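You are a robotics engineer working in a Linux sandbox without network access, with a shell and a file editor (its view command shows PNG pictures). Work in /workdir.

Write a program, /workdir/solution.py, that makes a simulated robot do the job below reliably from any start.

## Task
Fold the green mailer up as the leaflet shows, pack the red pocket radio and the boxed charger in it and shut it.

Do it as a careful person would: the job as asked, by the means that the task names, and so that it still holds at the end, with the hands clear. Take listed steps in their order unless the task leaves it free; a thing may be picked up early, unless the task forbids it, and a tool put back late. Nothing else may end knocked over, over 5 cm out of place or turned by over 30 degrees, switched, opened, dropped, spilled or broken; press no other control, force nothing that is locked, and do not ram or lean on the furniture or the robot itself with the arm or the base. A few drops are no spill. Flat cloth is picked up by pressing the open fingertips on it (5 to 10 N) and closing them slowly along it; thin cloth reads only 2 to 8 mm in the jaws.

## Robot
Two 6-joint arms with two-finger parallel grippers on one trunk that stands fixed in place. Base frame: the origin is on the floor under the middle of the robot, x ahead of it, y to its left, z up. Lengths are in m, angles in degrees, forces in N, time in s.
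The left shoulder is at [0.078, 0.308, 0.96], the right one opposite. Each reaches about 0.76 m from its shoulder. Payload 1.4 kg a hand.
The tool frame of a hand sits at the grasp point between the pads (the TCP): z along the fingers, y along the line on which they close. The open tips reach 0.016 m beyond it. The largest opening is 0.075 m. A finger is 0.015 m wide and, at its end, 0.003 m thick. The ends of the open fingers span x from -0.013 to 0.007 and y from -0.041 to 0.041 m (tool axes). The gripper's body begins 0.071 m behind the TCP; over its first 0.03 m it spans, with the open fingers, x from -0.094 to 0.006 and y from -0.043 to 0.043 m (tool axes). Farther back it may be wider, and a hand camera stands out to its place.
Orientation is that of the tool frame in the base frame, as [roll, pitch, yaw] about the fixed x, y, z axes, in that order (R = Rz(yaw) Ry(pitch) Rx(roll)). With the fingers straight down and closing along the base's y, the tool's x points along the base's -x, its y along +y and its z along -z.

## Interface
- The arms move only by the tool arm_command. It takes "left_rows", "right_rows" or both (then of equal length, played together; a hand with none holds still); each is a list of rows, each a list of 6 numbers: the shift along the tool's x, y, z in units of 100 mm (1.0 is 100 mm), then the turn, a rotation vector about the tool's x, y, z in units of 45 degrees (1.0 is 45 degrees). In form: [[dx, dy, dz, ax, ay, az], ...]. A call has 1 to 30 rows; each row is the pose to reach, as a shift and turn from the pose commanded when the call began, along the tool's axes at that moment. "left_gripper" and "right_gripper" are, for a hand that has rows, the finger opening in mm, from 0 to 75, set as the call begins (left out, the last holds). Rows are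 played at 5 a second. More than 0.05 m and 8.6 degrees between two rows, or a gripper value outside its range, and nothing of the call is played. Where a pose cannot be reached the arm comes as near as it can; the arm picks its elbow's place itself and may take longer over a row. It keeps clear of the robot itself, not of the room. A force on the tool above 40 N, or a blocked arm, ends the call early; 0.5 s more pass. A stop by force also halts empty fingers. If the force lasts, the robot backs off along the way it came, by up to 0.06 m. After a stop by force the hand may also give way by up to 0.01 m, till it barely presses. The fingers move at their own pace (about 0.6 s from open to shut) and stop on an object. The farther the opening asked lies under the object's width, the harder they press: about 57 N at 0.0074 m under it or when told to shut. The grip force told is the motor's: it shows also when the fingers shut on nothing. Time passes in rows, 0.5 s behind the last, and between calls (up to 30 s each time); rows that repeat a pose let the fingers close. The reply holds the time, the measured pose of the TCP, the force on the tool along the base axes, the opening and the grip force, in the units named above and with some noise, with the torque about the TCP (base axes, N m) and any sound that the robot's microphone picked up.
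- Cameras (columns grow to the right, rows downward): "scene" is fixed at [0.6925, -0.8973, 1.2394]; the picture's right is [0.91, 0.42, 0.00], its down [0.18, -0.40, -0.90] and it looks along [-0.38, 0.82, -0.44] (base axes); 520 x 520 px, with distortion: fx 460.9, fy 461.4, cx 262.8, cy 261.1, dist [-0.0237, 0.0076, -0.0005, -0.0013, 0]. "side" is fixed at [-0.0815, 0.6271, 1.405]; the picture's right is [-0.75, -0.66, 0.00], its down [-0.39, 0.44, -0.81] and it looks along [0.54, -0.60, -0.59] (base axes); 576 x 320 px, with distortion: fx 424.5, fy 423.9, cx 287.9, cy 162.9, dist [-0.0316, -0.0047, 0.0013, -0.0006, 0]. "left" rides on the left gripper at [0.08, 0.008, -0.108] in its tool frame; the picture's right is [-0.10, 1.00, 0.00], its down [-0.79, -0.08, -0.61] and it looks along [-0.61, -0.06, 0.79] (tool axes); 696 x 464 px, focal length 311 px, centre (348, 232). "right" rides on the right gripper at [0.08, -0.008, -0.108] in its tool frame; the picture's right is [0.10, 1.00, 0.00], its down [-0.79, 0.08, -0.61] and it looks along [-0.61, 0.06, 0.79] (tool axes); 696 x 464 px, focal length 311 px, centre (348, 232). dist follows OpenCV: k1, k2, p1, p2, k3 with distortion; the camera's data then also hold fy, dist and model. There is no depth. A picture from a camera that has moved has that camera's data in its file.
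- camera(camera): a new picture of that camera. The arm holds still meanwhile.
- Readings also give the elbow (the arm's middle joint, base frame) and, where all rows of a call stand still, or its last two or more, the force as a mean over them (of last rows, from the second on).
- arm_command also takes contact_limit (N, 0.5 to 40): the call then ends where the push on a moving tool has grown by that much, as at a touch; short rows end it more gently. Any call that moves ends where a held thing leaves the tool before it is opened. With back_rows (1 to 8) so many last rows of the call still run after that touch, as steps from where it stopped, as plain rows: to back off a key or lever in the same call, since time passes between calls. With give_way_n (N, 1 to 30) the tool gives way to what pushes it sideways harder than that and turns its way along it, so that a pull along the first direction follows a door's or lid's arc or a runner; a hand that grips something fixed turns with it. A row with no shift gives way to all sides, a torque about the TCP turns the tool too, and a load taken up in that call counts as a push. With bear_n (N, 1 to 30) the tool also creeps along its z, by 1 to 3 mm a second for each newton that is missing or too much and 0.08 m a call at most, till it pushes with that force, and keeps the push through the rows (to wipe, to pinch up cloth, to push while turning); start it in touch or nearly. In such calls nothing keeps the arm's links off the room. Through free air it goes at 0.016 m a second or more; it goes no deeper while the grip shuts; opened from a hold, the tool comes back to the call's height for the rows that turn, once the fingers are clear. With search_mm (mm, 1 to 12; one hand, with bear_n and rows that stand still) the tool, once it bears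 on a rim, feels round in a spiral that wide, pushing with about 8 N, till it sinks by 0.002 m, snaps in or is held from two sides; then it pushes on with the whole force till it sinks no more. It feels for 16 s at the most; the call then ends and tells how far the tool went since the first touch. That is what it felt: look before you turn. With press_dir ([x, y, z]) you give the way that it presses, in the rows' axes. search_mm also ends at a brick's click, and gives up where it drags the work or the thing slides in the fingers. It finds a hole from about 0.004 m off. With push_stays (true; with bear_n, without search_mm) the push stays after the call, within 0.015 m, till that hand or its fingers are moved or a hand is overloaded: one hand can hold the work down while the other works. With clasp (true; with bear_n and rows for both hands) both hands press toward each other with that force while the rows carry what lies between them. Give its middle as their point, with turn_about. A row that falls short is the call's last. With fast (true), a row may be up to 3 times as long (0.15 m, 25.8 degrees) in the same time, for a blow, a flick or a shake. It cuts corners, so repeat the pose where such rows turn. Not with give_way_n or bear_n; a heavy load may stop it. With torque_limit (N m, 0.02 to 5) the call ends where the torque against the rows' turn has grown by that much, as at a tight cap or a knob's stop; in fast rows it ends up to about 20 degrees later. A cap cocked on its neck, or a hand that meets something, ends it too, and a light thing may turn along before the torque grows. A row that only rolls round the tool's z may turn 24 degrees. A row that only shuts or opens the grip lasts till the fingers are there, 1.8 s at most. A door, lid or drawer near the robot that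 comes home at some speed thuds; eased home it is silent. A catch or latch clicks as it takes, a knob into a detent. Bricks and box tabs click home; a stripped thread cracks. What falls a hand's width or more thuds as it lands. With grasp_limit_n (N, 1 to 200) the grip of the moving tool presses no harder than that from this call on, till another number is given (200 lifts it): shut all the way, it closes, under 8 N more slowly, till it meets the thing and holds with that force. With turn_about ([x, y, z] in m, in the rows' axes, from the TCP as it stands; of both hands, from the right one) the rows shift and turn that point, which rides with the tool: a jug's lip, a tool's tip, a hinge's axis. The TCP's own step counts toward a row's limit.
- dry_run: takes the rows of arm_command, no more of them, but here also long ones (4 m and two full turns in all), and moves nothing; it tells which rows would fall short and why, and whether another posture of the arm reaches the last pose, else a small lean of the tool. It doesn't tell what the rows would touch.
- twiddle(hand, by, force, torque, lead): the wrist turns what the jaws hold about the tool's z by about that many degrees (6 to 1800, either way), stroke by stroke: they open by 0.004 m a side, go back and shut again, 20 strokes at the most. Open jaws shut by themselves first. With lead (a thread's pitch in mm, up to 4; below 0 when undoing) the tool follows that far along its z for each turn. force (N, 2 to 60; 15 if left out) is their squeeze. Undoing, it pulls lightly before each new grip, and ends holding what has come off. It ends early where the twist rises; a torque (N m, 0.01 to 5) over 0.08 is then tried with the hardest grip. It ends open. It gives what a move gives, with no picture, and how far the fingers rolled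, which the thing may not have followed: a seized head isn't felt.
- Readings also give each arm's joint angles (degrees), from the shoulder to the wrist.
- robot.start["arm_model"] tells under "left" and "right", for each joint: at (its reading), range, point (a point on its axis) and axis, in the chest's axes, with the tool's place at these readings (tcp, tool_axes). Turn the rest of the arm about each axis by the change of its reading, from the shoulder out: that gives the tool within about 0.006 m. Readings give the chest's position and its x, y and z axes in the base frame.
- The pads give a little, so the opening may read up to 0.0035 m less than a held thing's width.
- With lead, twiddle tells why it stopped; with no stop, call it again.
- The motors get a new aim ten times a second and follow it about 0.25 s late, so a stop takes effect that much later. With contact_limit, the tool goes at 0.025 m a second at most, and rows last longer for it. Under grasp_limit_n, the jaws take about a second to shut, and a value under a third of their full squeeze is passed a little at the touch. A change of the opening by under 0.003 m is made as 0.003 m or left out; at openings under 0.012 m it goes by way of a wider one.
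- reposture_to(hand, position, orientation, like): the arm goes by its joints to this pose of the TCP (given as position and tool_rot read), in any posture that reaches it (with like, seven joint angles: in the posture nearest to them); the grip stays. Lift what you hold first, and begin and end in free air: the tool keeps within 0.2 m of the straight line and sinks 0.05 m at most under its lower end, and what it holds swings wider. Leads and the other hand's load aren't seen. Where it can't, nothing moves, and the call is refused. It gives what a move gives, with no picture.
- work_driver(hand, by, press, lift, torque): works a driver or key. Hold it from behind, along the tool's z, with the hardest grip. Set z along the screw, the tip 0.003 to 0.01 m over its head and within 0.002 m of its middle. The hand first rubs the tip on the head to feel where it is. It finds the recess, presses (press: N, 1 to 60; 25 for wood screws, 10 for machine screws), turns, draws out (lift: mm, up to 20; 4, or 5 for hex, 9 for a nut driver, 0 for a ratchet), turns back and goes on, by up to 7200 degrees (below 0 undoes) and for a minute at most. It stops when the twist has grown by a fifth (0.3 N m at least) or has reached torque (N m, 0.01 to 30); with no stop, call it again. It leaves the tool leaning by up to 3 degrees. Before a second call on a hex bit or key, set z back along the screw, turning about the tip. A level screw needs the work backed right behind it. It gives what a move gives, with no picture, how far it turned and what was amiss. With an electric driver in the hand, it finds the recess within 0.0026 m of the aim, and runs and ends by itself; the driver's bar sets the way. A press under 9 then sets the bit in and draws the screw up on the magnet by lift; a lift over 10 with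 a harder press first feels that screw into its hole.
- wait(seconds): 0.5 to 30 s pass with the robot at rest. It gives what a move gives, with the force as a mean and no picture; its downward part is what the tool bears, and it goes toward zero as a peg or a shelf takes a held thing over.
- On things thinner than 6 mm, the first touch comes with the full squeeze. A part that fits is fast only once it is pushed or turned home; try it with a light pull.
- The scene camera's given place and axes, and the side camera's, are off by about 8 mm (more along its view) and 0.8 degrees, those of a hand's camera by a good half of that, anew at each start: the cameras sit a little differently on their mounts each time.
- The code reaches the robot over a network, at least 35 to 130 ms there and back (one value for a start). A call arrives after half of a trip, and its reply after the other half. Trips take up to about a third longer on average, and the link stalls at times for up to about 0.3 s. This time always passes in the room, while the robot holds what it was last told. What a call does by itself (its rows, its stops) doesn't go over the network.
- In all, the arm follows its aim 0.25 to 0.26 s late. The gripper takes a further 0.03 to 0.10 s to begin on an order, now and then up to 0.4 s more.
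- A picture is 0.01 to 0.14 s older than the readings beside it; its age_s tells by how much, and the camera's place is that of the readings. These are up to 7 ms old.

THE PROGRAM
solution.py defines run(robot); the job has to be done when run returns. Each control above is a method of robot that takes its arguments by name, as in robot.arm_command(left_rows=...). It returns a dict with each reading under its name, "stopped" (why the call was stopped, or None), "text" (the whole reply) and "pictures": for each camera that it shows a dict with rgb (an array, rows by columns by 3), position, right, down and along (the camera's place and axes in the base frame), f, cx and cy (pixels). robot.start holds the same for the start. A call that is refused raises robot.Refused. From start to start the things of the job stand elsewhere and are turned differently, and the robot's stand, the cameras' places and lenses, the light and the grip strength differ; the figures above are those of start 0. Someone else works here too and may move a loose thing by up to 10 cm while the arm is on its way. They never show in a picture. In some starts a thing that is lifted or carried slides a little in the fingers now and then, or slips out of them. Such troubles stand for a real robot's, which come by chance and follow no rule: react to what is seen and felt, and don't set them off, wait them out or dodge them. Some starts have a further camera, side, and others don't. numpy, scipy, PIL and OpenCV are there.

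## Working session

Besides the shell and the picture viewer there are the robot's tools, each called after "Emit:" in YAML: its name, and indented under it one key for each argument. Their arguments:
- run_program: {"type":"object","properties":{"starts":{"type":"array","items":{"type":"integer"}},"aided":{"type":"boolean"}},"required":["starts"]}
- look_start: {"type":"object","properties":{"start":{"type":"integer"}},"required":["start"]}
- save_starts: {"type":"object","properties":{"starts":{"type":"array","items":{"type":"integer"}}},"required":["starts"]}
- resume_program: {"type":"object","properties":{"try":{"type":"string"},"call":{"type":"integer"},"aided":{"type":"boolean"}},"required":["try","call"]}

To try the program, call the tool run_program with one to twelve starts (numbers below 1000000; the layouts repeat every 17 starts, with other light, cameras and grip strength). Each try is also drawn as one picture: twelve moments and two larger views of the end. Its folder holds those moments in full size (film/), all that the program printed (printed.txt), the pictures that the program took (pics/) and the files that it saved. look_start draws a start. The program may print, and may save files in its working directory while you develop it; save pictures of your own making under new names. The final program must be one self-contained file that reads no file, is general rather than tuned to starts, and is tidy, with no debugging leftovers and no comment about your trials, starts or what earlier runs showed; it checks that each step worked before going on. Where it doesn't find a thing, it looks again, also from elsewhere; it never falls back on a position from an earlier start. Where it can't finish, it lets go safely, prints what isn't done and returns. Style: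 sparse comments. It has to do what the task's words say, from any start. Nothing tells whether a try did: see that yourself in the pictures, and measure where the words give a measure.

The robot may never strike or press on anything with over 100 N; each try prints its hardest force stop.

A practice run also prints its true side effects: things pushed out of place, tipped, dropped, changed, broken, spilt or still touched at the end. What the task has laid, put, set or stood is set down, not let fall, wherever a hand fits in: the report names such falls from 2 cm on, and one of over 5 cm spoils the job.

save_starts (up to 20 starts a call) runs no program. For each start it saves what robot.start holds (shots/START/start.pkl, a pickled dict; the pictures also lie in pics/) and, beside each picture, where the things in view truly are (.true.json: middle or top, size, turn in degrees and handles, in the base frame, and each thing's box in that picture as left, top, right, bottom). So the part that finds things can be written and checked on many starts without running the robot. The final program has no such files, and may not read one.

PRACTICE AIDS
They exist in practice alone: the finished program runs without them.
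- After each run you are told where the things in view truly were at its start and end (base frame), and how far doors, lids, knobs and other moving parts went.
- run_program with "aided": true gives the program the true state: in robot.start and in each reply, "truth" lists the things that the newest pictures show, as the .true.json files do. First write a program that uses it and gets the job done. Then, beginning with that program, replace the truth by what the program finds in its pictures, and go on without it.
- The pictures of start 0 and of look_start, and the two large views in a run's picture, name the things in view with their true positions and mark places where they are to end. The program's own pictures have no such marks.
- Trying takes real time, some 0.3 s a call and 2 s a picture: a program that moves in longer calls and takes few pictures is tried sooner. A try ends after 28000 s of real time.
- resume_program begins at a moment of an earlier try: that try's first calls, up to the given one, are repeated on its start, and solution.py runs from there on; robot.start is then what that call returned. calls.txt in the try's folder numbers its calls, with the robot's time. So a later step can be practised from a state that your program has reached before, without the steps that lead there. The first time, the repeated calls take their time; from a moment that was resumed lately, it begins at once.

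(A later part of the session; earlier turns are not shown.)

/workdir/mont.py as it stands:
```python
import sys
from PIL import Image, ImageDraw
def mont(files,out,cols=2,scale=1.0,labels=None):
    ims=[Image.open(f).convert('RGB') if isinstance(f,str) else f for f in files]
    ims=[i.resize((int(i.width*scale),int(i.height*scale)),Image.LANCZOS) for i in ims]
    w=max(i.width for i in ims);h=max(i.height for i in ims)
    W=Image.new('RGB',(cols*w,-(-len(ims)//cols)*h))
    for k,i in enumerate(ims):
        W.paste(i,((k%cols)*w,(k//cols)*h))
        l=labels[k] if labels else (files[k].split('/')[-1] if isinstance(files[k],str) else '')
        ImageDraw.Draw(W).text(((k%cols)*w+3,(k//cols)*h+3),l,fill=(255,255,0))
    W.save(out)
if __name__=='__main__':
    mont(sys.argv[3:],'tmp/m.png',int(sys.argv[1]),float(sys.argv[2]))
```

```bash
cd /workdir && for r in 088_start64 088_start63 088_start62 088_start60; do echo == $r; grep -n "ck 9\|lean" runs/$r/log.txt | cut -c1-210 | head -20; done
```

```text
== 088_start64
90:#497 ck 9 call 497
92:#502 w lean12 w49/48.6 grip0.1 err[-2.  1. -5.] lid 3 tuck 39 box [366. -35.] r[-53. 150.]
93:#505 w lean8 w51/51.5 grip0.0 err[-1.  1. -1.] lid 10 tuck 44 box [366. -35.] r[-53. 151.]
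94:#508 w lean4 w52/51.5 grip0.2 err[-2.  2.  1.] lid 13 tuck 56 box [366. -35.] r[-53. 151.]
95:#511 w lean0 w52/51.6 grip0.1 err[-2.  0.  1.] lid 15 tuck 69 box [366. -35.] r[-53. 151.]
96:#514 w lean0 w50/48.8 grip0.4 err[-3. -8. -1.] lid 20 tuck 82 box [366. -35.] r[-53. 151.]
97:#517 w lean0 w45/46.0 grip1.2 err[-3. -9. -2.] lid 26 tuck 96 box [368. -35.] r[-53. 151.]
98:#520 w lean0 w40/40.9 grip2.7 err[ 0.  1. -4.] lid 39 tuck 98 box [385. -39.] r[-53. 151.]
100:#527 w lean4 w37/36.6 grip2.2 err[ 0. -3.  4.] lid 43 tuck 92 box [385. -39.] r[-53. 149.]
101:#530 w lean13 w37/36.6 grip2.4 err[ 0. -6. -4.] lid 57 tuck 87 box [386. -39.] r[-53. 149.]
102:#533 w lean22 w37/36.3 grip0.2 err[ 1. -4. -4.] lid 65 tuck 77 box [391. -39.] r[-53. 149.]
103:#536 w lean32 w37/36.2 grip0.1 err[ 0. -3. -4.] lid 72 tuck 74 box [392. -39.] r[-53. 149.]
104:#539 w lean42 w37/36.2 grip0.3 err[-1. -2. -4.] lid 79 tuck 73 box [394. -39.] r[-53. 149.]
105:#542 w lean22 w40/40.3 grip0.4 err[ -4.  -6. -13.] lid 84 tuck 54 box [394. -39.] r[-53. 149.]
106:#545 w lean8 w50/50.4 grip0.5 err[-6. -4. -9.] lid 83 tuck 54 box [393. -39.] r[-53. 149.]
107:#548 w lean0 w62/62.4 grip0.2 err[-6.  2. -3.] lid 85 tuck 49 box [394. -39.] r[-53. 149.]
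108:#551 w lean0 w62/62.3 grip0.0 err[-6.  2.  5.] lid 86 tuck 40 box [394. -39.] r[-53. 149.]
109:#554 w lean0 w62/62.1 grip0.1 err[-6.  2.  6.] lid 86 tuck 37 box [394. -39.] r[-53. 149.]
112:#565 w lean9 w61/61.1 grip0.1 err[ 1.  6. -0.] lid 52 tuck 43 box [392. -38.] r[57. 28.]
113:#568 w lean5 w66/66.0 grip0.1 err[0. 7. 3.] lid 53 tuck 50 box [392. -38.] r[57. 28.]
== 088_start63
97:#519 ck 9 call 519
99:#524 w lean11 w49/48.8 grip0.1 err[-1.  3. -2.] lid 3 tuck 40 box [364. -33.] r[-64. 150.]
100:#527 w lean7 w51/51.6 grip0.0 err[-1.  0. -2.] lid 11 tuck 48 box [364. -33.] r[-64. 150.]
101:#530 w lean3 w53/51.6 grip0.0 err[-2.  0. -0.] lid 14 tuck 58 box [364. -33.] r[-64. 150.]
102:#533 w lean0 w52/51.6 grip0.1 err[-2. -1.  0.] lid 16 tuck 70 box [364. -33.] r[-64. 150.]
103:#536 w lean0 w50/48.8 grip0.6 err[-3. -4. -0.] lid 19 tuck 84 box [364. -33.] r[-63. 150.]
104:#539 w lean0 w45/46.0 grip1.3 err[-3. -7. -3.] lid 25 tuck 97 box [364. -33.] r[-63. 150.]
105:#542 w lean0 w40/40.8 grip2.2 err[-2.  1. -1.] lid 35 tuck 104 box [373. -34.] r[-63. 150.]
107:#549 w lean4 w37/36.4 grip2.8 err[-1. -1.  5.] lid 36 tuck 108 box [373. -35.] r[-64. 149.]
108:#552 w lean13 w37/36.4 grip3.7 err[-1. -4. -0.] lid 50 tuck 106 box [373. -35.] r[-64. 149.]
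109:#555 w lean22 w37/36.0 grip0.5 err[-0.  1. -1.] lid 59 tuck 104 box [377. -36.] r[-64. 149.]
110:#558 w lean32 w37/36.0 grip2.9 err[5. 8. 9.] lid 59 tuck 105 box [382. -38.] r[-64. 149.]
111:#561 w lean42 w37/35.6 grip0.6 err[ 5.  3. -3.] lid 77 tuck 100 box [382. -38.] r[-64. 149.]
112:#564 w lean22 w40/40.0 grip0.6 err[ -2.  -3. -11.] lid 82 tuck 96 box [378. -34.] r[-64. 149.]
113:#567 w lean8 w50/50.0 grip0.5 err[ -7.  -4. -10.] lid 84 tuck 95 box [377. -33.] r[-64. 149.]
114:#570 w lean0 w62/62.0 grip0.5 err[-8.  2. -8.] lid 89 tuck 91 box [377. -33.] r[-64. 149.]
115:#573 w lean0 w62/62.0 grip0.0 err[-7.  2. -2.] lid 92 tuck 88 box [377. -33.] r[-64. 149.]
116:#576 w lean0 w62/62.0 grip0.5 err[-7.  2.  0.] lid 92 tuck 88 box [377. -33.] r[-64. 149.]
== 088_start62
100:#549 ck 9 call 549
102:#554 w lean11 w49/49.0 grip0.1 err[-1.  1. -3.] lid 3 tuck 39 box [369. -33.] r[-50. 150.]
103:#557 w lean7 w51/51.9 grip0.0 err[-1. -1. -2.] lid 11 tuck 46 box [369. -33.] r[-50. 150.]
104:#560 w lean3 w53/51.9 grip0.0 err[-2.  0.  1.] lid 13 tuck 56 box [369. -33.] r[-50. 150.]
105:#563 w lean0 w52/51.9 grip0.2 err[-2. -0.  1.] lid 14 tuck 70 box [369. -33.] r[-50. 150.]
106:#566 w lean0 w50/49.0 grip0.3 err[-2. -3. -4.] lid 17 tuck 91 box [369. -33.] r[-49. 150.]
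107:#569 w lean0 w45/46.1 grip0.3 err[-2. -3. -2.] lid 20 tuck 103 box [369. -33.] r[-49. 150.]
108:#572 w lean0 w40/40.9 grip1.4 err[-3. -2. -1.] lid 27 tuck 116 box [369. -33.] r[-49. 150.]
109:#575 w lean4 w37/35.4 grip1.8 err[-0. -1.  4.] lid 28 tuck 125 box [369. -34.] r[-49. 150.]
110:#578 w lean13 w37/35.7 grip1.9 err[-1. -1.  2.] lid 39 tuck 126 box [369. -34.] r[-49. 150.]
111:#581 w lean22 w37/35.7 grip2.5 err[ 1.  1. -2.] lid 51 tuck 127 box [372. -36.] r[-49. 150.]
112:#584 w lean32 w37/35.7 grip2.5 err[ 2.  2. -1.] lid 60 tuck 127 box [372. -36.] r[-49. 150.]
113:#587 w lean42 w37/35.7 grip3.2 err[ 2.  1. -2.] lid 70 tuck 127 box [372. -36.] r[-49. 150.]
114:#590 w lean22 w40/40.3 grip4.1 err[ 2.  1. -5.] lid 74 tuck 108 box [373. -36.] r[-49. 151.]
115:#593 w lean8 w50/50.5 grip0.5 err[-2. -1. -5.] lid 77 tuck 100 box [369. -33.] r[-49. 151.]
116:#596 w lean0 w62/62.6 grip0.2 err[-3.  4. -3.] lid 82 tuck 97 box [369. -32.] r[-49. 151.]
117:#599 w lean0 w62/62.6 grip1.2 err[-3.  2. -2.] lid 91 tuck 88 box [368. -32.] r[-49. 151.]
118:#602 w lean0 w62/62.6 grip0.4 err[-3.  2.  0.] lid 91 tuck 88 box [368. -32.] r[-49. 151.]
== 088_start60
108:#569 ck 9 call 569
110:#574 w lean12 w49/48.6 grip0.1 err[-2.  1. -3.] lid 3 tuck 39 box [373. -36.] r[-54. 150.]
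111:#577 w lean7 w51/51.7 grip0.0 err[-2.  0. -2.] lid 11 tuck 47 box [373. -36.] r[-54. 150.]
112:#580 w lean3 w53/51.7 grip0.2 err[-2.  1.  0.] lid 13 tuck 57 box [373. -36.] r[-54. 150.]
113:#583 w lean0 w52/51.7 grip0.4 err[-3. -1. -0.] lid 16 tuck 69 box [373. -36.] r[-54. 150.]
114:#586 w lean0 w50/49.0 grip0.0 err[-3. -2. -1.] lid 17 tuck 85 box [373. -36.] r[-54. 150.]
115:#589 w lean0 w45/46.0 grip0.4 err[-3. -5. -5.] lid 23 tuck 100 box [373. -36.] r[-54. 150.]
116:#592 w lean0 w40/40.3 grip0.5 err[-4. -1. -1.] lid 29 tuck 113 box [373. -36.] r[-54. 150.]
117:#595 w lean4 w37/35.7 grip2.5 err[-2. -0.  4.] lid 30 tuck 121 box [373. -36.] r[-54. 150.]
118:#598 w lean13 w37/35.7 grip2.5 err[-3. -1.  3.] lid 40 tuck 121 box [373. -36.] r[-53. 150.]
119:#601 w lean22 w37/35.7 grip2.9 err[ 2.  3. -1.] lid 52 tuck 121 box [379. -40.] r[-53. 150.]
120:#604 w lean32 w37/35.7 grip2.5 err[ 2.  2. -1.] lid 61 tuck 121 box [379. -40.] r[-53. 150.]
121:#607 w lean42 w37/36.1 grip2.6 err[ 2.  2. -1.] lid 70 tuck 120 box [379. -40.] r[-53. 150.]
122:#610 w lean22 w40/39.9 grip0.8 err[ 0. -2. -8.] lid 77 tuck 100 box [377. -38.] r[-53. 150.]
123:#613 w lean8 w50/49.8 grip0.3 err[-4. -1. -7.] lid 79 tuck 99 box [375. -36.] r[-53. 150.]
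124:#616 w lean0 w62/61.9 grip0.5 err[-7.  2. -6.] lid 86 tuck 94 box [375. -36.] r[-53. 150.]
125:#619 w lean0 w62/61.9 grip0.6 err[-7.  2. -4.] lid 91 tuck 88 box [375. -36.] r[-53. 150.]
126:#622 w lean0 w62/61.9 grip0.1 err[-7.  3. -1.] lid 91 tuck 88 box [375. -36.] r[-53. 150.]
```

```bash
cd /workdir && cat src/arm.py && sed -n 1,214p src/devx.py
```

```text
TIP = mm(1, 0, 16)
STIFFNESS = np.radians(vec(78, 78, 78, 15, 15, 15))
FLEX = vec(0.03, 0.04, 0.05, 0.35, 0.45, 0.1)
FRICTION_LAG = vec(0.1, 0.3, 0.3, 0.2, 0.2, 0.2)


class Trouble(Exception):
    """The job can't go on."""


class Mishap(Trouble):
    """A step went wrong and may be tried again."""


def weight_torques(hand, q):
    T, lines = forward(hand, q)
    p = [point for point, _ in lines]
    masses = [(0.8, (p[1] + p[2]) / 2, 1), (0.4, p[2], 1), (0.6, (p[2] + p[3]) / 2, 2), (0.4, p[3], 2),
              (0.4, p[4], 3), (0.9, apply(T, mm(-40, 0, -90)), 5)]
    out = np.zeros(6)
    for j, (point, axis) in enumerate(lines):
        lever = sum(m * (c - point) for m, c, last in masses if last >= j)
        out[j] = 9.8 * (lever[0] * axis[1] - lever[1] * axis[0])
    return out


def camera_pose(picture):
    u, _, vt = np.linalg.svd(np.c_[picture['right'], picture['down'], picture['along']])
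    return pose(u @ vt, picture['position'])


def tool_pose(reply, hand):
    return pose(Rot.from_euler('xyz', reply[hand + '_tool_rot'], degrees=True).as_matrix(), reply[hand + '_position'])


class Arm:
    """Translates between the poses that the motors read and the true ones."""

    def __init__(self, hand, start):
        self.hand = hand
        self.offsets, self.flex, self.base = np.zeros(6), FLEX.copy(), np.eye(4)
        self.drift = np.zeros(6)
        self.sent = self.wanted = self.read = tool_pose(start, hand)
        self.stated_mount = inv(self.read) @ camera_pose(start['pictures'][hand])
        self.mount = self.stated_mount
        self.opening, self.unsettled = 75.0, False

    def true(self, read=None):
        q = inverse(self.hand, self.read if read is None else read)
        load = STIFFNESS * (q - inverse(self.hand, self.wanted)) if read is None else 0.0
        return self.base @ forward(self.hand, q + self.offsets + self.flex * (weight_torques(self.hand, q) + load))[0]

    def lag(self):
        """The most that a joint reads off its aim, in degrees."""
        return np.abs(inverse(self.hand, self.read) - inverse(self.hand, self.wanted)).max()

    def aim(self):
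        return self.true(self.wanted)

    def reading_for(self, T):
        q = inverse(self.hand, inv(self.base) @ T)
        if q is None:
            raise Trouble(f'the {self.hand} hand cannot reach so far')
        q = q - self.offsets
        return forward(self.hand, q - self.flex * weight_torques(self.hand, q))[0]

    def slack(self, T):
        try:
            return margin(self.hand, self.reading_for(T))
        except Trouble:
            return -50.0

    def leant_in(self, T):
        """The pose, leant about the fingertips if the wrist can't get so far."""
        if self.slack(T) > -50:
            return T
        tip = apply(T, TIP)
        axis = unit(np.cross(T[:3, 2], tip - (0.06, 0.3 * SIDE[self.hand], 1.03)))
        for angle in range(2, 21, 2):
            if self.slack(leant := about(tip, axis, angle) @ T) > 2:
                return leant
        raise Trouble(f'the {self.hand} hand cannot reach so far')

    def pushing(self, T, force, point=TIP):
        """The aim that makes the soft arm exert a force with the tool at T."""
        q = inverse(self.hand, inv(self.base) @ self.leant_in(T))
        tool, lines = forward(self.hand, q)
        torques = np.array([np.cross(axis, apply(tool, point) - c) @ force for c, axis in lines])
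        return self.base @ forward(self.hand, q + torques * (1 / STIFFNESS + FLEX))[0]

    def ahead_of_friction(self, before, after):
        """The command that brings the readings to a pose in spite of the joints' friction."""
        q0, q1 = inverse(self.hand, before), inverse(self.hand, after)
        if q0 is None or q1 is None:
            raise Trouble(f'the {self.hand} hand cannot reach so far')
        self.drift = np.clip(self.drift + 2.0 * (q1 - q0), -FRICTION_LAG, FRICTION_LAG)
        return forward(self.hand, np.clip(q1 + self.drift, *(JOINT_RANGE + (0.5, -0.5)).T))[0]


class Rig:
    def __init__(self, robot):
        self.robot, self.reply = robot, robot.start
        self.clicks, self.lost_at, self.mending = 0, None, False
        self.arms = {hand: Arm(hand, robot.start) for hand in HANDS}

    def take(self, reply):
        self.reply = reply
        self.clicks += 'heard: click' in reply['text']
        for hand, arm in self.arms.items():
            arm.read = tool_pose(reply, hand)

    def settle(self, hand):
        """Make the pose that the controller holds a known one."""
        arm = self.arms[hand]
        angles = Rot.from_matrix(arm.read[:3, :3]).as_euler('xyz', degrees=True)
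        arm.sent = arm.wanted = arm.read
        arm.drift = np.zeros(6)
        try:
            self.take(self.robot.reposture_to(hand=hand, position=arm.read[:3, 3].tolist(), orientation=angles.tolist(),
                                              like=list(self.reply[hand + '_joint angles'])))
            arm.unsettled = False
        except self.robot.Refused:
            arm.unsettled = True

    def move(self, paths, grips=None, speed=0.03, spin=6.5, rest=0, **options):
        """Lead the hands through lists of true poses, in step."""
        grips = grips or {}
        paths = {hand: [path] if isinstance(path, np.ndarray) else list(path) for hand, path in paths.items()}
        count = max([len(path) for path in paths.values()], default=1)
        legs = {}
        for hand in sorted({*paths, *grips}):
            arm = self.arms[hand]
            stops = [arm.wanted] + [arm.reading_for(arm.leant_in(T)) for T in paths.get(hand, [])]
            legs[hand] = stops + stops[-1:] * (count + 1 - len(stops))
        rows = {hand: [] for hand in legs}
        for i in range(count):
            size = np.max([gap(stops[i], stops[i + 1]) for stops in legs.values()], 0)
            n = max(1, int(np.ceil(max(size[0] / speed, size[1] / spin) - 1e-6)))
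            for hand, stops in legs.items():
                rows[hand] += [blend(stops[i], stops[i + 1], (k + 1) / n) for k in range(n)]
        for hand in rows:
            rows[hand] += rows[hand][-1:] * rest
        for i in range(0, len(next(iter(rows.values()))), 30):
            stopped = self.play({hand: r[i:i + 30] for hand, r in rows.items()}, grips, options)
            if stopped and 'left the tool' not in stopped:
                raise Mishap(stopped)
            if stopped:
                self.lost_at = {hand: arm.true() for hand, arm in self.arms.items()}
                row = re.search(r'row (\d+)', stopped)
                done = i + (int(row[1]) - 1 if row else 29)
                left = {hand: [self.arms[hand].true(T) for T in r[done:] or r[-1:]] for hand, r in rows.items()}
                return self.move(left, grips, speed + 0.001, spin + 0.1, **options)

    def play(self, rows, grips, options):
        """Send one call; gives the reason if it was stopped."""
        call, sent = {}, {}
        for hand, poses in rows.items():
            arm = self.arms[hand]
            commands = [arm.ahead_of_friction(a, b) for a, b in zip([arm.wanted] + poses, poses)]
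            steps = [inv(arm.sent) @ T for T in commands]
            call[hand + '_rows'] = [[*(10 * T[:3, 3]), *(np.degrees(rotvec(T)) / 45)] for T in steps]
            sent[hand] = commands[-1]
            if hand in grips:
                call[hand + '_gripper'] = arm.opening = float(grips[hand])
        self.take(self.robot.arm_command(**call, **options))
        stopped = self.reply['stopped']
        for hand, T in sent.items():
            self.arms[hand].sent, self.arms[hand].wanted = T, rows[hand][-1]
        trace(self, rows)  #D
        short = [hand for hand in rows if f'{hand} hand out of reach' in self.reply['text']]
        astray = HANDS if stopped else [hand for hand in rows if short or self.arms[hand].unsettled]
        self.mend(astray, [hand for hand in astray if hand not in (rows if stopped else short)])
        return stopped

    def mend(self, astray, resuming):
        """Settle hands whose commanded pose is in doubt, and take some of them back to their aims."""
        aims = {hand: self.arms[hand].aim() for hand in resuming}
        for hand in astray:
            self.settle(hand)
        if aims and not self.mending:
            try:
                self.mending = True
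                self.move(aims, speed=0.02, spin=4, rest=1)
            finally:
                self.mending = False

    def width(self, hand):
        return 1000 * self.reply[hand + '_grip_width']

    def look(self, camera):
        picture = self.robot.camera(camera=camera)['pictures'][camera]
        view = View(picture, camera)
        if camera in self.arms:
            view.tool = view.pose @ inv(self.arms[camera].stated_mount)
            self.locate(view)
        return view

    def locate(self, view):
        arm = self.arms[view.camera]
        view.pose = arm.true(view.tool) @ arm.mount


# ---------------- development only
import os, pickle, time, sys, types
def pickles():
    if __name__ != '__main__':
        m = types.ModuleType(__name__); m.__dict__.update(globals()); sys.modules[__name__] = m
np.set_printoptions(suppress=True, precision=1, linewidth=200)
class Spy:
    def __init__(s, robot):
        pickles(); s.r = robot; s.start = robot.start; s.Refused = robot.Refused; s.n = 0; s.truth = {}; s.log = []; s.fresh = []; s.note(robot.start); s.fresh = []
    def note(s, r):
        s.both = s.fresh + (r.get('truth') or []); s.fresh = r.get('truth') or []
        for t in s.fresh: s.truth[t['name'].replace('green mailer ', '')] = t
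    def __getattr__(s, name):
        if name.startswith('__'): raise AttributeError(name)
        f = getattr(s.r, name)
        def call(**kw):
            r = f(**kw); s.n += 1
            if name == 'camera': s.note(r)
            if r.get('stopped'):
                open('log.txt', 'a').write(f'#{s.n} STOP {r["stopped"][:100]}\n')
                if 'left the tool' not in r['stopped']: print(f'  #{s.n} STOP', r['stopped'][:100])
            for l in r['text'].split('\n'):
                if any(w in l for w in ('sound', 'hear', 'short', 'near', 'click', 'micro')):
                    open('log.txt', 'a').write(f'#{s.n} {l[:200]}\n')
                    if 'click' not in l and 'meet the robot' not in l: print(f'  #{s.n}', l[:110])
            return r
        return call
def show(rig, tag=''):
    o = []
    for t in rig.robot.fresh:
        n = t['name']
        if n == 'green mailer': o.append(f"M{t['centre']} y{t['yaw']} t{t['tilt']}")
        elif 'moves' in t and abs(t['now']) > 0.6 and not (getattr(rig, 'brief', 0) and any(w in n for w in (' ear', 'wall'))): o.append(''.join(w[0] for w in n.split()[2:]) + (n.split()[2][1] if len(n.split()) == 3 else '') + f"={t['now']:.0f}")
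    print(f'  #{rig.robot.n}', tag, ' '.join(o))
def peek(rig, tag='', cam='scene'):
    v = rig.look(cam); show(rig, tag); t = [t for t in rig.robot.fresh if t['name'] == 'green mailer']; job = globals().get('JOB')
    if t and job and getattr(rig, 'watch', True) and np.hypot(*(t[0]['centre'][:2] - job.mailer.place[:2, 3])) > 0.007: print('MOVED'); raise SystemExit
    return v
def save(job, name):
    spy = job.rig.robot; job.rig.robot = None; rep = job.rig.reply; job.rig.reply = {k: v for k, v in rep.items() if k != 'pictures'}
    pickle.dump((job, spy.n), open(f'ck_{name}.pkl', 'wb')); job.rig.robot = spy
    log(job, f'ck {name} call {spy.n}')
def load(robot, path):
    pickles()
    job, n = pickle.load(open('/workdir/runs/' + path, 'rb')); job.rig.robot = Spy(robot); job.rig.robot.n = n; globals()['JOB'] = job
    for a in job.arms.values(): a.__dict__.setdefault('unsettled', False)
    if not hasattr(job, 'contents'): job.contents = [20.7, 37.7] if n > 400 and gap(job.items[1].place, job.mailer.place)[0] < 0.05 else []
    for a, b in zip(job.items, job_items()): a.top, a.parts = b.top, b.parts
    return job
BALLS = np.array([(0, 0, 8, 8), (-8, 0, -20, 19), (-18, 0, -45, 27), (-55, 0, -58, 27), (-20, 0, -86, 43), (-68, 0, -86, 43), (-44, 0, -130, 36), (-44, 0, -170, 38), (-44, 0, -210, 38), (45, 0, -110, 22), (88, 0, -117, 29)]) / 1000
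def cloud(w):
    P = []
    for z in np.arange(-71, -4, 6.):
        x0 = np.interp(z, [-71, -60, 16], [-90, -80, -5]); t = np.interp(z, [-60, -20, 0, 16], [26, 10, 5.5, 3])
        for s in (1, -1):
            P += [(x, s * (w / 2 + y), z) for x in np.linspace(x0, 7, 5) for y in (0, t)]
    P += [(x, y, z) for x in np.linspace(-94, 6, 7) for y in np.linspace(-43, 43, 6) for z in (-71, -86, -101)]
    P += [(-44 + 32 * np.cos(a), 32 * np.sin(a), z) for a in np.arange(0, 6.2, .7) for z in np.arange(-110, -200, -15)]
    P += [(x, y, z) for x in (20, 40) for y in (-15, 15) for z in (-100, -125)]
    P += [(x, y, z) for x in (62, 85, 106) for y in (-24, 0, 24) for z in (-96, -118, -140)]
    return np.array(P) / 1000
def _cyl(c, a, r, t0, t1):
    a = vec(*a); u = unit(np.cross(a, (0.3, 0.5, 0.8))); v = np.cross(a, u)
    return [vec(*c) + t * a + k * r * (np.cos(b) * u + np.sin(b) * v) for t in np.linspace(t0, t1, max(2, int((t1 - t0) / 14))) for b in np.arange(0, 6.2, .45) for k in ((1, .5) if t in (t0, t1) else (1,))]
L4 = np.array(_cyl((399, 0, 324), (0, 0, 1), 33, 30, 88) + _cyl((325, 0, 324), (0, 1, 0), 34, -38, 38) + _cyl((365, 0, 324), (0, 1, 0), 22, -38, 38)) / 1000
L3 = np.array(_cyl((325, 0, 324), unit((-245, 0, -60)), 32, 20, 250)) / 1000
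def body(h, T, w):
    """points of the hand and wrist, for a commanded or true tool pose"""
    q = inverse(h, T); P = [apply(T, cloud(w))]
    if q is not None:
        F = np.eye(4); o = vec(0, 0.3 * SIDE[h], 0.96)
        for j, ((p, a), d) in enumerate(zip(joint_lines(h)[:4], q - HOME)):
            F = F @ about(p, a, d)
            if j == 2: P.append(apply(F, L3 + o))
        P.append(apply(F, L4 + o))
    return np.vstack(P)
def card_gap(m, pts):
    out = {}
    for n, T in m.frames().items():
        q = apply(inv(T), pts); near = np.abs(q[:, 2]) < 0.03; c = (CORNERS[n][:, :2] * 1000).astype(np.float32)
        d = [np.hypot(max(0, -cv2.pointPolygonTest(c, (float(p[0] * 1000), float(p[1] * 1000)), True)), p[2] * 1000) for p in q[near]]
        if d: out[n] = min(d) - 1.35
    return out
LEAFLET = [0.528, 0.13]
def leaflet_gap(P, foot=None):
    x0, y0 = foot or LEAFLET; z = P[:, 2] - TABLE
    front = (x0 - P[:, 0]) * 0.808 + z * 0.589
    return 1000 * np.linalg.norm(np.maximum(np.c_[front, y0 - P[:, 1], z - 0.27], 0), axis=1).min()
class Fake:
    """offline stand-in that goes where it is told, and reports tight spots"""
    Refused = RuntimeError
    def __init__(s, job):
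        s.job = job; s.start = job.rig.reply; s.T = {h: job.arms[h].sent for h in HANDS}; s.n = 0; s.fresh = []; s.truth = {}
    def reply(s):
        r = dict(s.start); r['stopped'] = None; r['text'] = ''
        for h in HANDS:
            r[h + '_position'] = s.T[h][:3, 3]; r[h + '_tool_rot'] = Rot.from_matrix(s.T[h][:3, :3]).as_euler('xyz', degrees=True); r[h + '_grip_width'] = s.job.arms[h].opening / 1000
        return r
    def arm_command(s, **kw):
        s.n += 1; B = dict(s.T); worst = {}; who = sys._getframe(3).f_code.co_name; who2 = sys._getframe(4).f_code.co_name
        def low(k, v, lim):
            if v < lim: worst[k] = min(worst.get(k, 1e9), round(float(v)))
        for i in range(len(kw.get('left_rows') or kw['right_rows'])):
            true = {}
            for h in HANDS:
                a = s.job.arms[h]
                if h + '_rows' in kw:
                    r = np.array(kw[h + '_rows'][i]); T = B[h] @ pose(Rot.from_rotvec(np.radians(45 * r[3:])).as_matrix(), r[:3] / 10)
                    d, g = gap(s.T[h], T); k = 3 if kw.get('fast') else 1
                    if d > 0.05 * k or g > 8.6 * k: print('ROW TOO LONG', s.n, h, d, g)
                    s.__dict__.setdefault('rec', []).append((s.n, h, T, a.opening, s.job.mailer.changed()))
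                    s.T[h] = T; low(h[0] + 'joint', margin(h, T), 4)
                T = a.true(s.T[h]); tip = apply(T, TIP)[2] - TABLE
                if tip < 0: T = raised(T, -tip)
                true[h] = T; P = body(h, T, a.opening)
                if h + '_rows' in kw:
                    if tip > -0.004: low(h[0] + 'table', (P[P[:, 2] > -1][120:, 2].min() - TABLE) * 1000, 8)
                    Q = body(h, s.T[h], a.opening); m = (Q[:, 2] > .83) & (Q[:, 2] < .94)
                    if m.any(): low(h[0] + 'beam', (Q[m, 0].min() - .13) * 1000, 20)
                    low(h[0] + 'leaflet', leaflet_gap(P), 25)
                    if (getattr(s, 'card', 0) or who in ('travel', 'retire', 'stand_off')) and tip > -0.004:
                        for n, v in card_gap(s.job.mailer, P).items(): low(h[0] + ':' + n, v, 4)
            from scipy.spatial import cKDTree
            cl, cr = (body(h, s.T[h], s.job.arms[h].opening) for h in HANDS)
            dd, ii = cKDTree(cl).query(cr); j = dd.argmin()
            if dd[j] * 1000 < min(20, worst.get('hands', 99)): worst['where'] = (i, (apply(inv(s.T['left']), cl[ii[j]]) * 1000).round().tolist(), (apply(inv(s.T['right']), cr[j]) * 1000).round().tolist())
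            low('hands', dd[j] * 1000, 20)
        if worst: print(f'  #{s.n} {who}<{who2}', worst)
        return s.reply()
    def wait(s, **kw): s.n += 1; return s.reply()
def offline(job):
    job.rig.robot = Fake(job); job.rig.look = lambda c: None
    return job
def tips(job, tag='', hand=None, tip=None):
    for h in ([hand] if hand else HANDS):
        t = TIP if tip is None else tip; a = job.arms[h]; Mi = inv(job.mailer.place); r = job.rig.reply
        p = job.tip_at(h, t); w = 1000 * apply(Mi @ a.true(a.wanted), t)
        print(f'  #{job.rig.robot.n} {tag} {h[0]}', p, 'lag', w - p, 'F', Mi[:3, :3] @ np.array(r.get(h + '_mean force', r[h + '_force'])), 'w', round(r[h + '_grip_width'] * 1000))
def polar(job, hand, arc):
    p = job.tip_at(hand) - arc.origin; u = p @ arc.out(0)
    tips(job, f'r{np.hypot(u, p[2]):.0f} a{np.degrees(np.arctan2(p[2], u)):.0f}', hand)
LONG = {'front': 'front wall', 'back': 'back wall', 'tuck': 'tuck flap'}
def truth_name(c):
    return LONG.get(c) or c.replace('outer', 'outer wall').replace('inner', 'inner wall').replace('top', 'wall top').replace('wing', 'lid wing')
LOG = []
def log(job, text, loud=False):
    n = getattr(job.rig.robot, 'n', 0); open('log.txt', 'a').write(f'#{n} {text}\n')
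    if loud or text.split()[0].isupper() and not text.startswith(('SEEN', 'TIGHT')): print(f'#{n}', text)
def seen(job, m, creases, sighting, views):
    tr = getattr(job.rig.robot, 'truth', {}); t = tr.get('green mailer'); now = {x['name'].replace('green mailer ', '') for x in job.rig.robot.both}
    err = t and (1000 * (m.place[:2, 3] - t['centre'][:2])).round().tolist() + [round(wrap(yaw_of(m.place) - t['yaw']))]
    d = 1000 * (m.place[:2, 3] - job.mailer.place[:2, 3])
    log(job, f'SEEN {(m.place[:2, 3] * 1000).round()} {yaw_of(m.place):.0f} moved {d.round()} {wrap(yaw_of(m.place) - yaw_of(job.mailer.place)):.0f} mis {sighting.mismatch(job.mailer):.3f}>{sighting.mismatch(m):.3f} err {err} ' +
        ' '.join(f"{''.join(w[0] for w in c.split())}={m.folds[c]:.0f}/{tr[truth_name(c)]['now'] if truth_name(c) in now else -99:.0f}" for c in creases if creases[c] > 3 or not t))
    pickle.dump(([(v.camera, v.pose) for v in views], job.mailer, m, creases, job.stand, {c: tr.get(truth_name(c), {}).get('now') for c in PANELS}), open(f'seen_{job.rig.robot.n}.pkl', 'wb'))
def report(job, views=None):
    t = job.rig.robot.truth.get('green mailer'); m = job.mailer; c = job.calibration
    job.off = t and m.place[:2, 3] - t['centre'][:2]
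    log(job, f'cal {(m.place[:2, 3] * 1000).round()} {yaw_of(m.place):.0f} err {t and (1000 * job.off, round(wrap(yaw_of(m.place) - t["yaw"]), 1))} rms {np.sqrt(np.mean(c.residual[40:] ** 2)):.2f} n {len(c.sights)}')
    if views: log(job, f'table {np.round([job.table.near, job.table.far, job.table.right, job.table.left], 2).tolist()} stand {job.stand.place[:2, 3].round(3).tolist()} {yaw_of(job.stand.place):.0f} A {job.first[:2, 3].round(3).tolist()} W {job.turning[1]:.2f}')
def report_item(job, item):
    t = job.rig.robot.truth.get({'radio': 'red pocket radio', 'charger': 'boxed charger'}[item.name]); P = item.place
    log(job, f'{item.name} {(P[:2, 3] * 1000).round()} {yaw_of(P):.0f} {item.scores} err {t and ((1000 * (P[:2, 3] - job.off - t["centre"][:2])).round(), round(wrap(yaw_of(P) - t["yaw"])), t["centre"][2], t.get("tilt"))}')
def tab(job, hand, tag=''):
    t = job.rig.robot.truth
    if not t: return log(job, f'{tag} w{job.rig.width(hand):.1f} clicks {job.rig.clicks}')
    job.rig.look(hand); a = [t[truth_name(f'{hand} {p}')]['now'] for p in ('outer', 'top', 'inner')]; c = np.radians(np.cumsum(a)); L = vec(58.1, 6.8, 58.9)
    log(job, f'{tag} {a} tab X{93.2 + L @ np.cos(c):.2f} z{1.35 + L @ np.sin(c):.2f} w{job.rig.width(hand):.1f} clicks {job.rig.clicks} f{t["front wall"]["now"]} b{t["back wall"]["now"]} {job.tip_at(hand)}')
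def watch(job, tag=''):
    if 'DRY' in globals() or not job.rig.robot.truth: return
    job.rig.robot.camera(camera='scene'); job.rig.robot.camera(camera='left'); t = job.rig.robot.truth; now = {x['name'].replace('green mailer ', '') for x in job.rig.robot.both}
    g = lambda n: round(t[n]['now']) if n in now else None
    log(job, f"w {tag} lid {g('lid')} tuck {g('tuck flap')} box {(1000 * np.array(t['green mailer']['centre'][:2])).round() if 'green mailer' in now else None} r{job.tip_at('right')[1:].round()}")
def trace(rig, rows):
    if 'DRY' in globals(): return
    o = []
    for h in rows:
        a = rig.arms[h]; q, w = inverse(h, a.read), inverse(h, a.wanted); r = rig.reply
        o.append(f"{h[0]} n{len(rows[h])} tip{(1000 * apply(a.true(), TIP)).round().astype(int).tolist()} dq{None if q is None or w is None else (q - w).round(1).tolist()} F{np.round(r.get(h + '_mean force', r[h + '_force'])).astype(int).tolist()} w{1000 * r[h + '_grip_width']:.0f}")
    if 'left' in rows and 'JOB' in globals():
        near = min(JOB.stand.clearance(body('left', rig.arms['left'].true(T), 40)[::3]).min() for T in rows['left'][::-2])
        if near < 0.008: log(JOB, f'near stand {near * 1000:.0f} {sys._getframe(3).f_code.co_name}<{sys._getframe(4).f_code.co_name}')
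    f = sys._getframe(3); names = []
    while f and len(names) < 3: names.append(f.f_code.co_name); f = f.f_back
    open('trace.txt', 'a').write(f"#{rig.robot.n} {'<'.join(names)} {' | '.join(o)}\n")
    open('texts.txt', 'a').write(f"#{rig.robot.n} {rig.reply['text'][:400]!r}\n")
def stage(job, name):
    if 'DRY' not in globals(): save(job, name)
def run(robot):
    import traceback
    global FIRST, LAST
    if RESUME:
        pickles(); path = min(RESUME.split(','), key=lambda c: abs(pickle.load(open('/workdir/runs/' + c, 'rb'))[0].rig.reply['time'] - robot.start['time']))
        job = load(robot, path); name = path.split('ck_')[1][:-4]; print('from', path)
        if FIRST < 0:
            first = int(name) if name.isdigit() else {'left_bent': 5, 'right_bent': 6}[name]; FIRST, LAST = first, first + LAST
            if 'bent' in name:
                ls = Folding.lock_side
                def once(job, hand):
                    Folding.lock_side = ls; clicks = job.rig.clicks
                    job.repeat(lambda: job.lock(hand), lambda: job.locked(hand, clicks), f'the {hand} side wall does not lock', 1)
                Folding.lock_side = once
    else: job = globals()['JOB'] = Shutting(Spy(robot))
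    t0 = time.time()
    try:
        for k, (name, do) in list(enumerate(stages(job)))[FIRST:LAST + 1]:
            log(job, f'--- {name} t{time.time() - t0:.0f}'); do(); job.calibration.views = []; save(job, str(k + 1))
        print('DONE', job.rig.robot.n, round(time.time() - t0))
    except (Trouble, robot.Refused) as e:
        log(job, f'TROUBLE in {name}: {e}')
    except Exception:
        log(job, 'CRASH ' + traceback.format_exc()[-600:])
```

```bash
cd /workdir && ls runs/088_start64 runs/088_start64/film; grep -n "" runs/088_start64/log.txt | sed -n 80,175p | cut -c1-200
```

```text
runs/088_start64:
calls.txt
ck_1.pkl
ck_2.pkl
ck_3.pkl
ck_4.pkl
ck_5.pkl
ck_6.pkl
ck_7.pkl
ck_8.pkl
ck_9.pkl
ck_left_bent.pkl
ck_right_bent.pkl
film
film.png
log.txt
pics
printed.txt
seen_113.pkl
seen_128.pkl
seen_151.pkl
seen_160.pkl
seen_179.pkl
seen_198.pkl
seen_217.pkl
seen_236.pkl
seen_250.pkl
seen_286.pkl
seen_321.pkl
seen_357.pkl
seen_390.pkl
seen_393.pkl
seen_402.pkl
seen_422.pkl
seen_444.pkl
seen_449.pkl
seen_472.pkl
seen_497.pkl
seen_559.pkl
seen_56.pkl
seen_619.pkl
seen_64.pkl
seen_679.pkl
seen_72.pkl
seen_739.pkl
solution.py
texts.txt
trace.txt
views.pkl

runs/088_start64/film:
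00_0s.png
01_305s.png
02_1010s.png
03_1050s.png
04_1069s.png
05_1105s.png
06_1114s.png
07_1143s.png
08_1152s.png
09_1158s.png
10_1167s.png
11_1178s.png
80:#422 SEEN [368. -32.] -90 moved [-0.  0.] 0 mis 0.010>0.010 err [2.0, 1.0, 1] 
81:#424 radio in box 0.86
82:#427 charger [441. 367.] 10 [0.86, 0.86] err (array([-3.,  0.]), 0, 0.748, 0)
83:#444 SEEN [369. -31.] -90 moved [0. 1.] 0 mis 0.013>0.010 err [3.0, 2.0, 1] 
84:#446 charger in box 0.71
85:#446 ck 8 call 446
86:#446 --- the wings and the tuck t1331
87:#449 SEEN [368. -30.] -90 moved [-0.  1.] 0 mis 0.017>0.014 err [2.0, 3.0, 1] l=7/-1 t=-5/-1
88:#472 SEEN [367. -32.] -89 moved [-2. -1.] 1 mis 0.029>0.011 err [1.0, 2.0, 1] l=4/-0 t=-2/1 lw=98/93
89:#497 SEEN [367. -32.] -89 moved [ 1. -0.] 0 mis 0.022>0.016 err [1.0, 3.0, 1] l=1/1 t=39/39 rw=97/93
90:#497 ck 9 call 497
91:#497 --- shutting the lid t1520
92:#502 w lean12 w49/48.6 grip0.1 err[-2.  1. -5.] lid 3 tuck 39 box [366. -35.] r[-53. 150.]
93:#505 w lean8 w51/51.5 grip0.0 err[-1.  1. -1.] lid 10 tuck 44 box [366. -35.] r[-53. 151.]
94:#508 w lean4 w52/51.5 grip0.2 err[-2.  2.  1.] lid 13 tuck 56 box [366. -35.] r[-53. 151.]
95:#511 w lean0 w52/51.6 grip0.1 err[-2.  0.  1.] lid 15 tuck 69 box [366. -35.] r[-53. 151.]
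96:#514 w lean0 w50/48.8 grip0.4 err[-3. -8. -1.] lid 20 tuck 82 box [366. -35.] r[-53. 151.]
97:#517 w lean0 w45/46.0 grip1.2 err[-3. -9. -2.] lid 26 tuck 96 box [368. -35.] r[-53. 151.]
98:#520 w lean0 w40/40.9 grip2.7 err[ 0.  1. -4.] lid 39 tuck 98 box [385. -39.] r[-53. 151.]
99:#521 STOP stopped in row 3 (left hand): the held thing left the tool; the commanded pose is now the measured o
100:#527 w lean4 w37/36.6 grip2.2 err[ 0. -3.  4.] lid 43 tuck 92 box [385. -39.] r[-53. 149.]
101:#530 w lean13 w37/36.6 grip2.4 err[ 0. -6. -4.] lid 57 tuck 87 box [386. -39.] r[-53. 149.]
102:#533 w lean22 w37/36.3 grip0.2 err[ 1. -4. -4.] lid 65 tuck 77 box [391. -39.] r[-53. 149.]
103:#536 w lean32 w37/36.2 grip0.1 err[ 0. -3. -4.] lid 72 tuck 74 box [392. -39.] r[-53. 149.]
104:#539 w lean42 w37/36.2 grip0.3 err[-1. -2. -4.] lid 79 tuck 73 box [394. -39.] r[-53. 149.]
105:#542 w lean22 w40/40.3 grip0.4 err[ -4.  -6. -13.] lid 84 tuck 54 box [394. -39.] r[-53. 149.]
106:#545 w lean8 w50/50.4 grip0.5 err[-6. -4. -9.] lid 83 tuck 54 box [393. -39.] r[-53. 149.]
107:#548 w lean0 w62/62.4 grip0.2 err[-6.  2. -3.] lid 85 tuck 49 box [394. -39.] r[-53. 149.]
108:#551 w lean0 w62/62.3 grip0.0 err[-6.  2.  5.] lid 86 tuck 40 box [394. -39.] r[-53. 149.]
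109:#554 w lean0 w62/62.1 grip0.1 err[-6.  2.  6.] lid 86 tuck 37 box [394. -39.] r[-53. 149.]
110:#559 SEEN [395. -34.] -91 moved [27. -2.] -2 mis 0.883>0.018 err [1.0, 4.0, 0] l=50/52 t=48/43
111:#559 AGAIN the lid does not shut
112:#565 w lean9 w61/61.1 grip0.1 err[ 1.  6. -0.] lid 52 tuck 43 box [392. -38.] r[57. 28.]
113:#568 w lean5 w66/66.0 grip0.1 err[0. 7. 3.] lid 53 tuck 50 box [392. -38.] r[57. 28.]
114:#571 w lean2 w71/70.9 grip0.2 err[0. 4. 0.] lid 57 tuck 56 box [392. -38.] r[57. 28.]
115:#574 w lean1 w71/71.1 grip0.3 err[1. 4. 2.] lid 62 tuck 58 box [393. -39.] r[58. 28.]
116:#577 w lean7 w62/62.9 grip0.5 err[-0.  1.  1.] lid 67 tuck 60 box [396. -38.] r[60. 28.]
117:#580 w lean13 w52/53.4 grip1.2 err[-2. -3. -2.] lid 72 tuck 60 box [398. -38.] r[62. 27.]
118:#583 w lean19 w42/42.3 grip0.6 err[-6. -6. -4.] lid 75 tuck 62 box [403. -37.] r[66. 27.]
119:#586 w lean23 w37/36.7 grip0.6 err[ -5. -15. -14.] lid 80 tuck 60 box [403. -37.] r[66. 27.]
120:#589 w lean28 w37/36.9 grip0.4 err[ -6. -13. -11.] lid 82 tuck 60 box [403. -37.] r[66. 27.]
121:#592 w lean32 w37/36.9 grip1.5 err[ -6. -12.  -9.] lid 85 tuck 60 box [403. -37.] r[66. 27.]
122:#595 w lean37 w37/36.7 grip0.5 err[ -6. -10.  -5.] lid 85 tuck 62 box [404. -38.] r[67. 27.]
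123:#598 w lean42 w37/36.6 grip0.0 err[-3. -8.  2.] lid 85 tuck 63 box [407. -41.] r[69. 26.]
124:#601 w lean22 w40/39.7 grip0.2 err[ -5. -10. -16.] lid 86 tuck 52 box [403. -40.] r[66. 27.]
125:#604 w lean8 w50/49.7 grip0.0 err[ -7.  -6. -12.] lid 85 tuck 52 box [402. -39.] r[64. 27.]
126:#607 w lean0 w62/61.7 grip0.2 err[-7.  1. -5.] lid 86 tuck 51 box [402. -39.] r[64. 27.]
127:#610 w lean0 w62/61.5 grip0.1 err[-5.  1.  4.] lid 86 tuck 42 box [402. -39.] r[64. 27.]
128:#613 w lean0 w62/61.5 grip0.0 err[-5.  1.  6.] lid 86 tuck 41 box [402. -39.] r[64. 27.]
129:#619 SEEN [400. -36.] -99 moved [ 5. -2.] -8 mis 0.121>0.015 err [-0.0, 3.0, 0] l=53/53 t=47/45
130:#619 AGAIN the lid does not shut
131:#625 w lean9 w62/62.7 grip0.1 err[1. 8. 2.] lid 53 tuck 47 box [398. -38.] r[58. 28.]
132:#628 w lean6 w69/68.8 grip0.1 err[-0.  6.  1.] lid 55 tuck 54 box [398. -38.] r[58. 28.]
133:#631 w lean2 w75/74.8 grip0.6 err[-1.  4.  2.] lid 59 tuck 60 box [398. -38.] r[58. 28.]
134:#634 w lean5 w72/71.9 grip1.1 err[-2.  2. -1.] lid 64 tuck 64 box [399. -38.] r[59. 28.]
135:#637 w lean11 w63/63.5 grip1.1 err[-3. -1. -0.] lid 67 tuck 69 box [401. -38.] r[61. 28.]
136:#640 w lean16 w53/52.5 grip0.1 err[-4. -5. -2.] lid 69 tuck 74 box [403. -39.] r[63. 27.]
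137:#643 w lean22 w42/44.2 grip1.8 err[-4. -7. -4.] lid 72 tuck 80 box [407. -40.] r[66. 27.]
138:#646 w lean27 w37/38.6 grip0.2 err[ -3. -17. -16.] lid 79 tuck 67 box [408. -40.] r[66. 26.]
139:#649 w lean31 w37/38.6 grip0.2 err[ -3. -16. -15.] lid 82 tuck 67 box [408. -40.] r[66. 27.]
140:#652 w lean34 w37/38.6 grip0.5 err[ -4. -15. -13.] lid 83 tuck 67 box [408. -40.] r[66. 27.]
141:#655 w lean38 w37/38.6 grip0.8 err[ -3. -15. -12.] lid 83 tuck 72 box [408. -41.] r[66. 27.]
142:#658 w lean42 w37/35.9 grip1.3 err[ -1. -15. -10.] lid 83 tuck 72 box [410. -41.] r[68. 26.]
143:#661 w lean22 w40/39.9 grip0.5 err[ -3. -12. -15.] lid 86 tuck 52 box [407. -39.] r[65. 26.]
144:#664 w lean8 w50/49.9 grip0.0 err[ -5.  -8. -12.] lid 85 tuck 52 box [406. -39.] r[64. 26.]
145:#667 w lean0 w62/61.9 grip0.0 err[-4. -2. -5.] lid 86 tuck 51 box [406. -39.] r[64. 26.]
146:#670 w lean0 w62/61.7 grip0.1 err[-3. -1.  4.] lid 86 tuck 44 box [406. -39.] r[64. 26.]
147:#673 w lean0 w62/61.7 grip0.0 err[-3. -1.  6.] lid 86 tuck 43 box [406. -39.] r[64. 26.]
148:#679 SEEN [404. -35.] -106 moved [5. 0.] -8 mis 0.082>0.017 err [0.0, 3.0, 0] l=54/53 t=45/44
149:#679 AGAIN the lid does not shut
150:#685 w lean10 w61/60.9 grip0.0 err[-0.  8.  2.] lid 53 tuck 44 box [403. -38.] r[58. 28.]
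151:#688 w lean6 w68/67.9 grip0.0 err[1. 8. 2.] lid 55 tuck 53 box [403. -38.] r[58. 28.]
152:#691 w lean2 w75/75.0 grip1.3 err[1. 6. 1.] lid 59 tuck 58 box [403. -38.] r[58. 28.]
153:#694 w lean4 w73/75.0 grip0.6 err[-2.  4. -0.] lid 64 tuck 64 box [404. -38.] r[59. 29.]
154:#697 w lean10 w63/63.8 grip1.2 err[-3.  0. -1.] lid 67 tuck 70 box [407. -38.] r[61. 28.]
155:#700 w lean16 w53/52.7 grip0.9 err[-3. -4. -1.] lid 69 tuck 74 box [409. -39.] r[64. 28.]
156:#703 w lean23 w42/41.7 grip1.5 err[-5. -7. -3.] lid 72 tuck 78 box [412. -40.] r[67. 27.]
157:#706 w lean27 w37/35.9 grip0.4 err[ -4. -18. -18.] lid 81 tuck 65 box [413. -41.] r[67. 27.]
158:#709 w lean31 w37/36.0 grip0.7 err[ -4. -17. -16.] lid 82 tuck 65 box [413. -41.] r[67. 27.]
159:#712 w lean34 w37/36.0 grip0.6 err[ -4. -17. -14.] lid 84 tuck 65 box [413. -41.] r[67. 27.]
160:#715 w lean38 w37/36.0 grip0.8 err[ -4. -16. -13.] lid 83 tuck 72 box [413. -41.] r[67. 27.]
161:#718 w lean42 w37/36.2 grip1.9 err[ -2. -15. -10.] lid 83 tuck 72 box [415. -42.] r[69. 27.]
162:#721 w lean22 w40/40.1 grip0.1 err[ -1. -11. -16.] lid 86 tuck 52 box [413. -41.] r[67. 27.]
163:#724 w lean8 w50/50.2 grip0.1 err[ -4.  -8. -12.] lid 85 tuck 51 box [413. -41.] r[66. 27.]
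164:#727 w lean0 w62/62.1 grip0.1 err[-3. -2. -5.] lid 86 tuck 51 box [412. -40.] r[66. 27.]
165:#730 w lean0 w62/62.0 grip0.0 err[-2. -1.  4.] lid 86 tuck 42 box [412. -40.] r[66. 27.]
166:#733 w lean0 w62/62.0 grip0.1 err[-2. -1.  6.] lid 86 tuck 42 box [412. -40.] r[66. 27.]
167:#739 SEEN [410. -37.] -113 moved [ 6. -1.] -7 mis 0.093>0.019 err [-0.0, 2.0, 1] l=53/53 t=43/43
168:#739 AGAIN the lid does not shut
169:#739 TROUBLE in shutting the lid: the lid does not shut
```

```bash
cd /workdir && cat lib.py | head -40; cat t53.py | head -60; grep "^#5[0-2][0-9]" runs/088_start64/trace.txt | cut -c1-200
```

```text
import glob,json,pickle,sys,time,os
from PIL import Image
from mont import mont
for f in ('kin','card','arm','see','scene','calib','job','setting','walls','steps','shut','main','devx'): exec(open(f'/workdir/src/{f}.py').read())
np.set_printoptions(suppress=True,precision=2,linewidth=200)
def readpic(f):
    p=json.load(open(f[:-4]+'.json')); p['rgb']=np.array(Image.open(f).convert('RGB')); return p
def draw(v,mailer=None,edges=None):
    im=v.rgb.copy()
    if mailer is not None:
        for n,T in v.faces(mailer).items():
            pts=clipped(apply(T,CORNERS[n]),v.pose)
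            if len(pts)>2: cv2.polylines(im,[np.round(v.project(pts)*8).astype(np.int32)],True,(255,0,255),1,cv2.LINE_AA,3)
    if edges is not None:
        for u in edges.uv: cv2.circle(im,(int(u[0]+.5),int(u[1]+.5)),1,(255,255,0),-1)
    return Image.fromarray(im)
class U(pickle.Unpickler):
    def find_class(s,m,n): return globals()[n] if m=='<run_path>' else super().find_class(m,n)
def unp(f): return U(open(f,'rb')).load()
def reload_seen(run, n):
    cams, before, after, creases, stand, truth = unp(f'/workdir/runs/{run}/seen_{n}.pkl')
    calls = [int(l.split()[0]) for l in open(f'/workdir/runs/{run}/calls.txt') if 'camera' in l]
    fs = sorted(glob.glob(f'/workdir/runs/{run}/pics/*.png'), key=lambda f: int(os.path.basename(f).split('_')[0]))
    of = dict(zip(calls[::-1], fs[::-1])); views = []
    for k, (c, P) in enumerate(cams):
        f = of[n - len(cams) + 1 + k]; assert c in f, f
        v = View(readpic(f), c); v.pose = P; views.append(v)
    return views, before, after, creases, stand, truth
def show_fit(views, m, out='tmp/m.png'):
    im = Image.new('RGB', (696 * len(views), 464)); [im.paste(draw(v, m), (696 * i, 0)) for i, v in enumerate(views)]; im.save('/workdir/' + out)
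def pic_of(run, n):
    calls = [int(l.split()[0]) for l in open(f'/workdir/runs/{run}/calls.txt') if 'camera' in l]
    fs = sorted(glob.glob(f'/workdir/runs/{run}/pics/*.png'), key=lambda f: int(os.path.basename(f).split('_')[0]))
    return dict(zip(calls[::-1], fs[::-1]))[n]
exec(open('/workdir/t30.py').read().split("for spec in")[0])
for lid,tuck in ((1,39),(50,60),(33,62)):
    job,n=unp('runs/081_start41/ck_9.pkl'); job.rig.robot=Fake(job); job.mailer=job.mailer.changed({'lid':lid,'tuck':tuck}); print('==',lid,tuck)
    job.rig.robot.card=0
    job.shut()
    print([ (round(l),p.round().tolist(),round(w)) for l,p,f,w in [job.on_tuck(max(lid, np.interp(a, (38, 48, 62, 92, 106, 118), (1, 8, 11, 13, 16, 26))),a,0) for a in np.linspace(tuck,118,7)]+[job.on_tuck(a,127,0) for a in (30,68)]])
#500 lead_pad<shut<attempt l n3 tip[419, -29, 931] dq[-0.1, -0.2, 0.2, -0.5, 0.0, 0.2] F[4, -4, 2] w49
#503 lead_pad<shut<attempt l n5 tip[399, -30, 923] dq[-0.4, -0.6, 0.2, -1.3, 0.5, -0.1] F[4, -3, 2] w52
#506 lead_pad<shut<attempt l n4 tip[392, -29, 913] dq[-0.4, -1.1, -0.1, -0.9, 0.6, -0.1] F[-5, 4, 0] w52
#509 lead_pad<shut<attempt l n3 tip[386, -29, 901] dq[-0.1, -1.5, -0.3, 0.0, 0.4, 0.1] F[-2, 1, 4] w52
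#512 lead_pad<shut<attempt l n3 tip[376, -28, 888] dq[0.1, -1.7, -0.1, 1.1, -0.4, 0.6] F[0, 0, 5] w49
#515 lead_pad<shut<attempt l n3 tip[371, -29, 875] dq[0.1, -1.6, -0.1, 1.9, -1.1, 0.6] F[-2, 2, 5] w46
#518 lead_pad<shut<attempt l n4 tip[372, -32, 856] dq[0.3, -1.1, -0.4, 1.9, -1.7, 0.7] F[-1, 0, 4] w41
#521 lead_pad<shut<attempt l n3 tip[368, -33, 857] dq[0.1, -1.6, -0.1, 0.6, -0.5, 0.4] F[-1, 1, 2] w37
#524 mend<play<move r n2 tip[319, -320, 889] dq[-0.1, 0.0, 0.2, -0.2, -0.1, -0.0] F[0, -1, 0] w75
#525 move<lead_pad<shut l n2 tip[367, -32, 856] dq[0.1, -1.2, -0.7, 1.5, -0.7, 0.2] F[-5, 3, 3] w37
#528 lead_pad<shut<attempt l n4 tip[356, -32, 840] dq[0.3, -0.9, -0.1, 0.9, -1.0, 0.5] F[-1, -1, 2] w37
```

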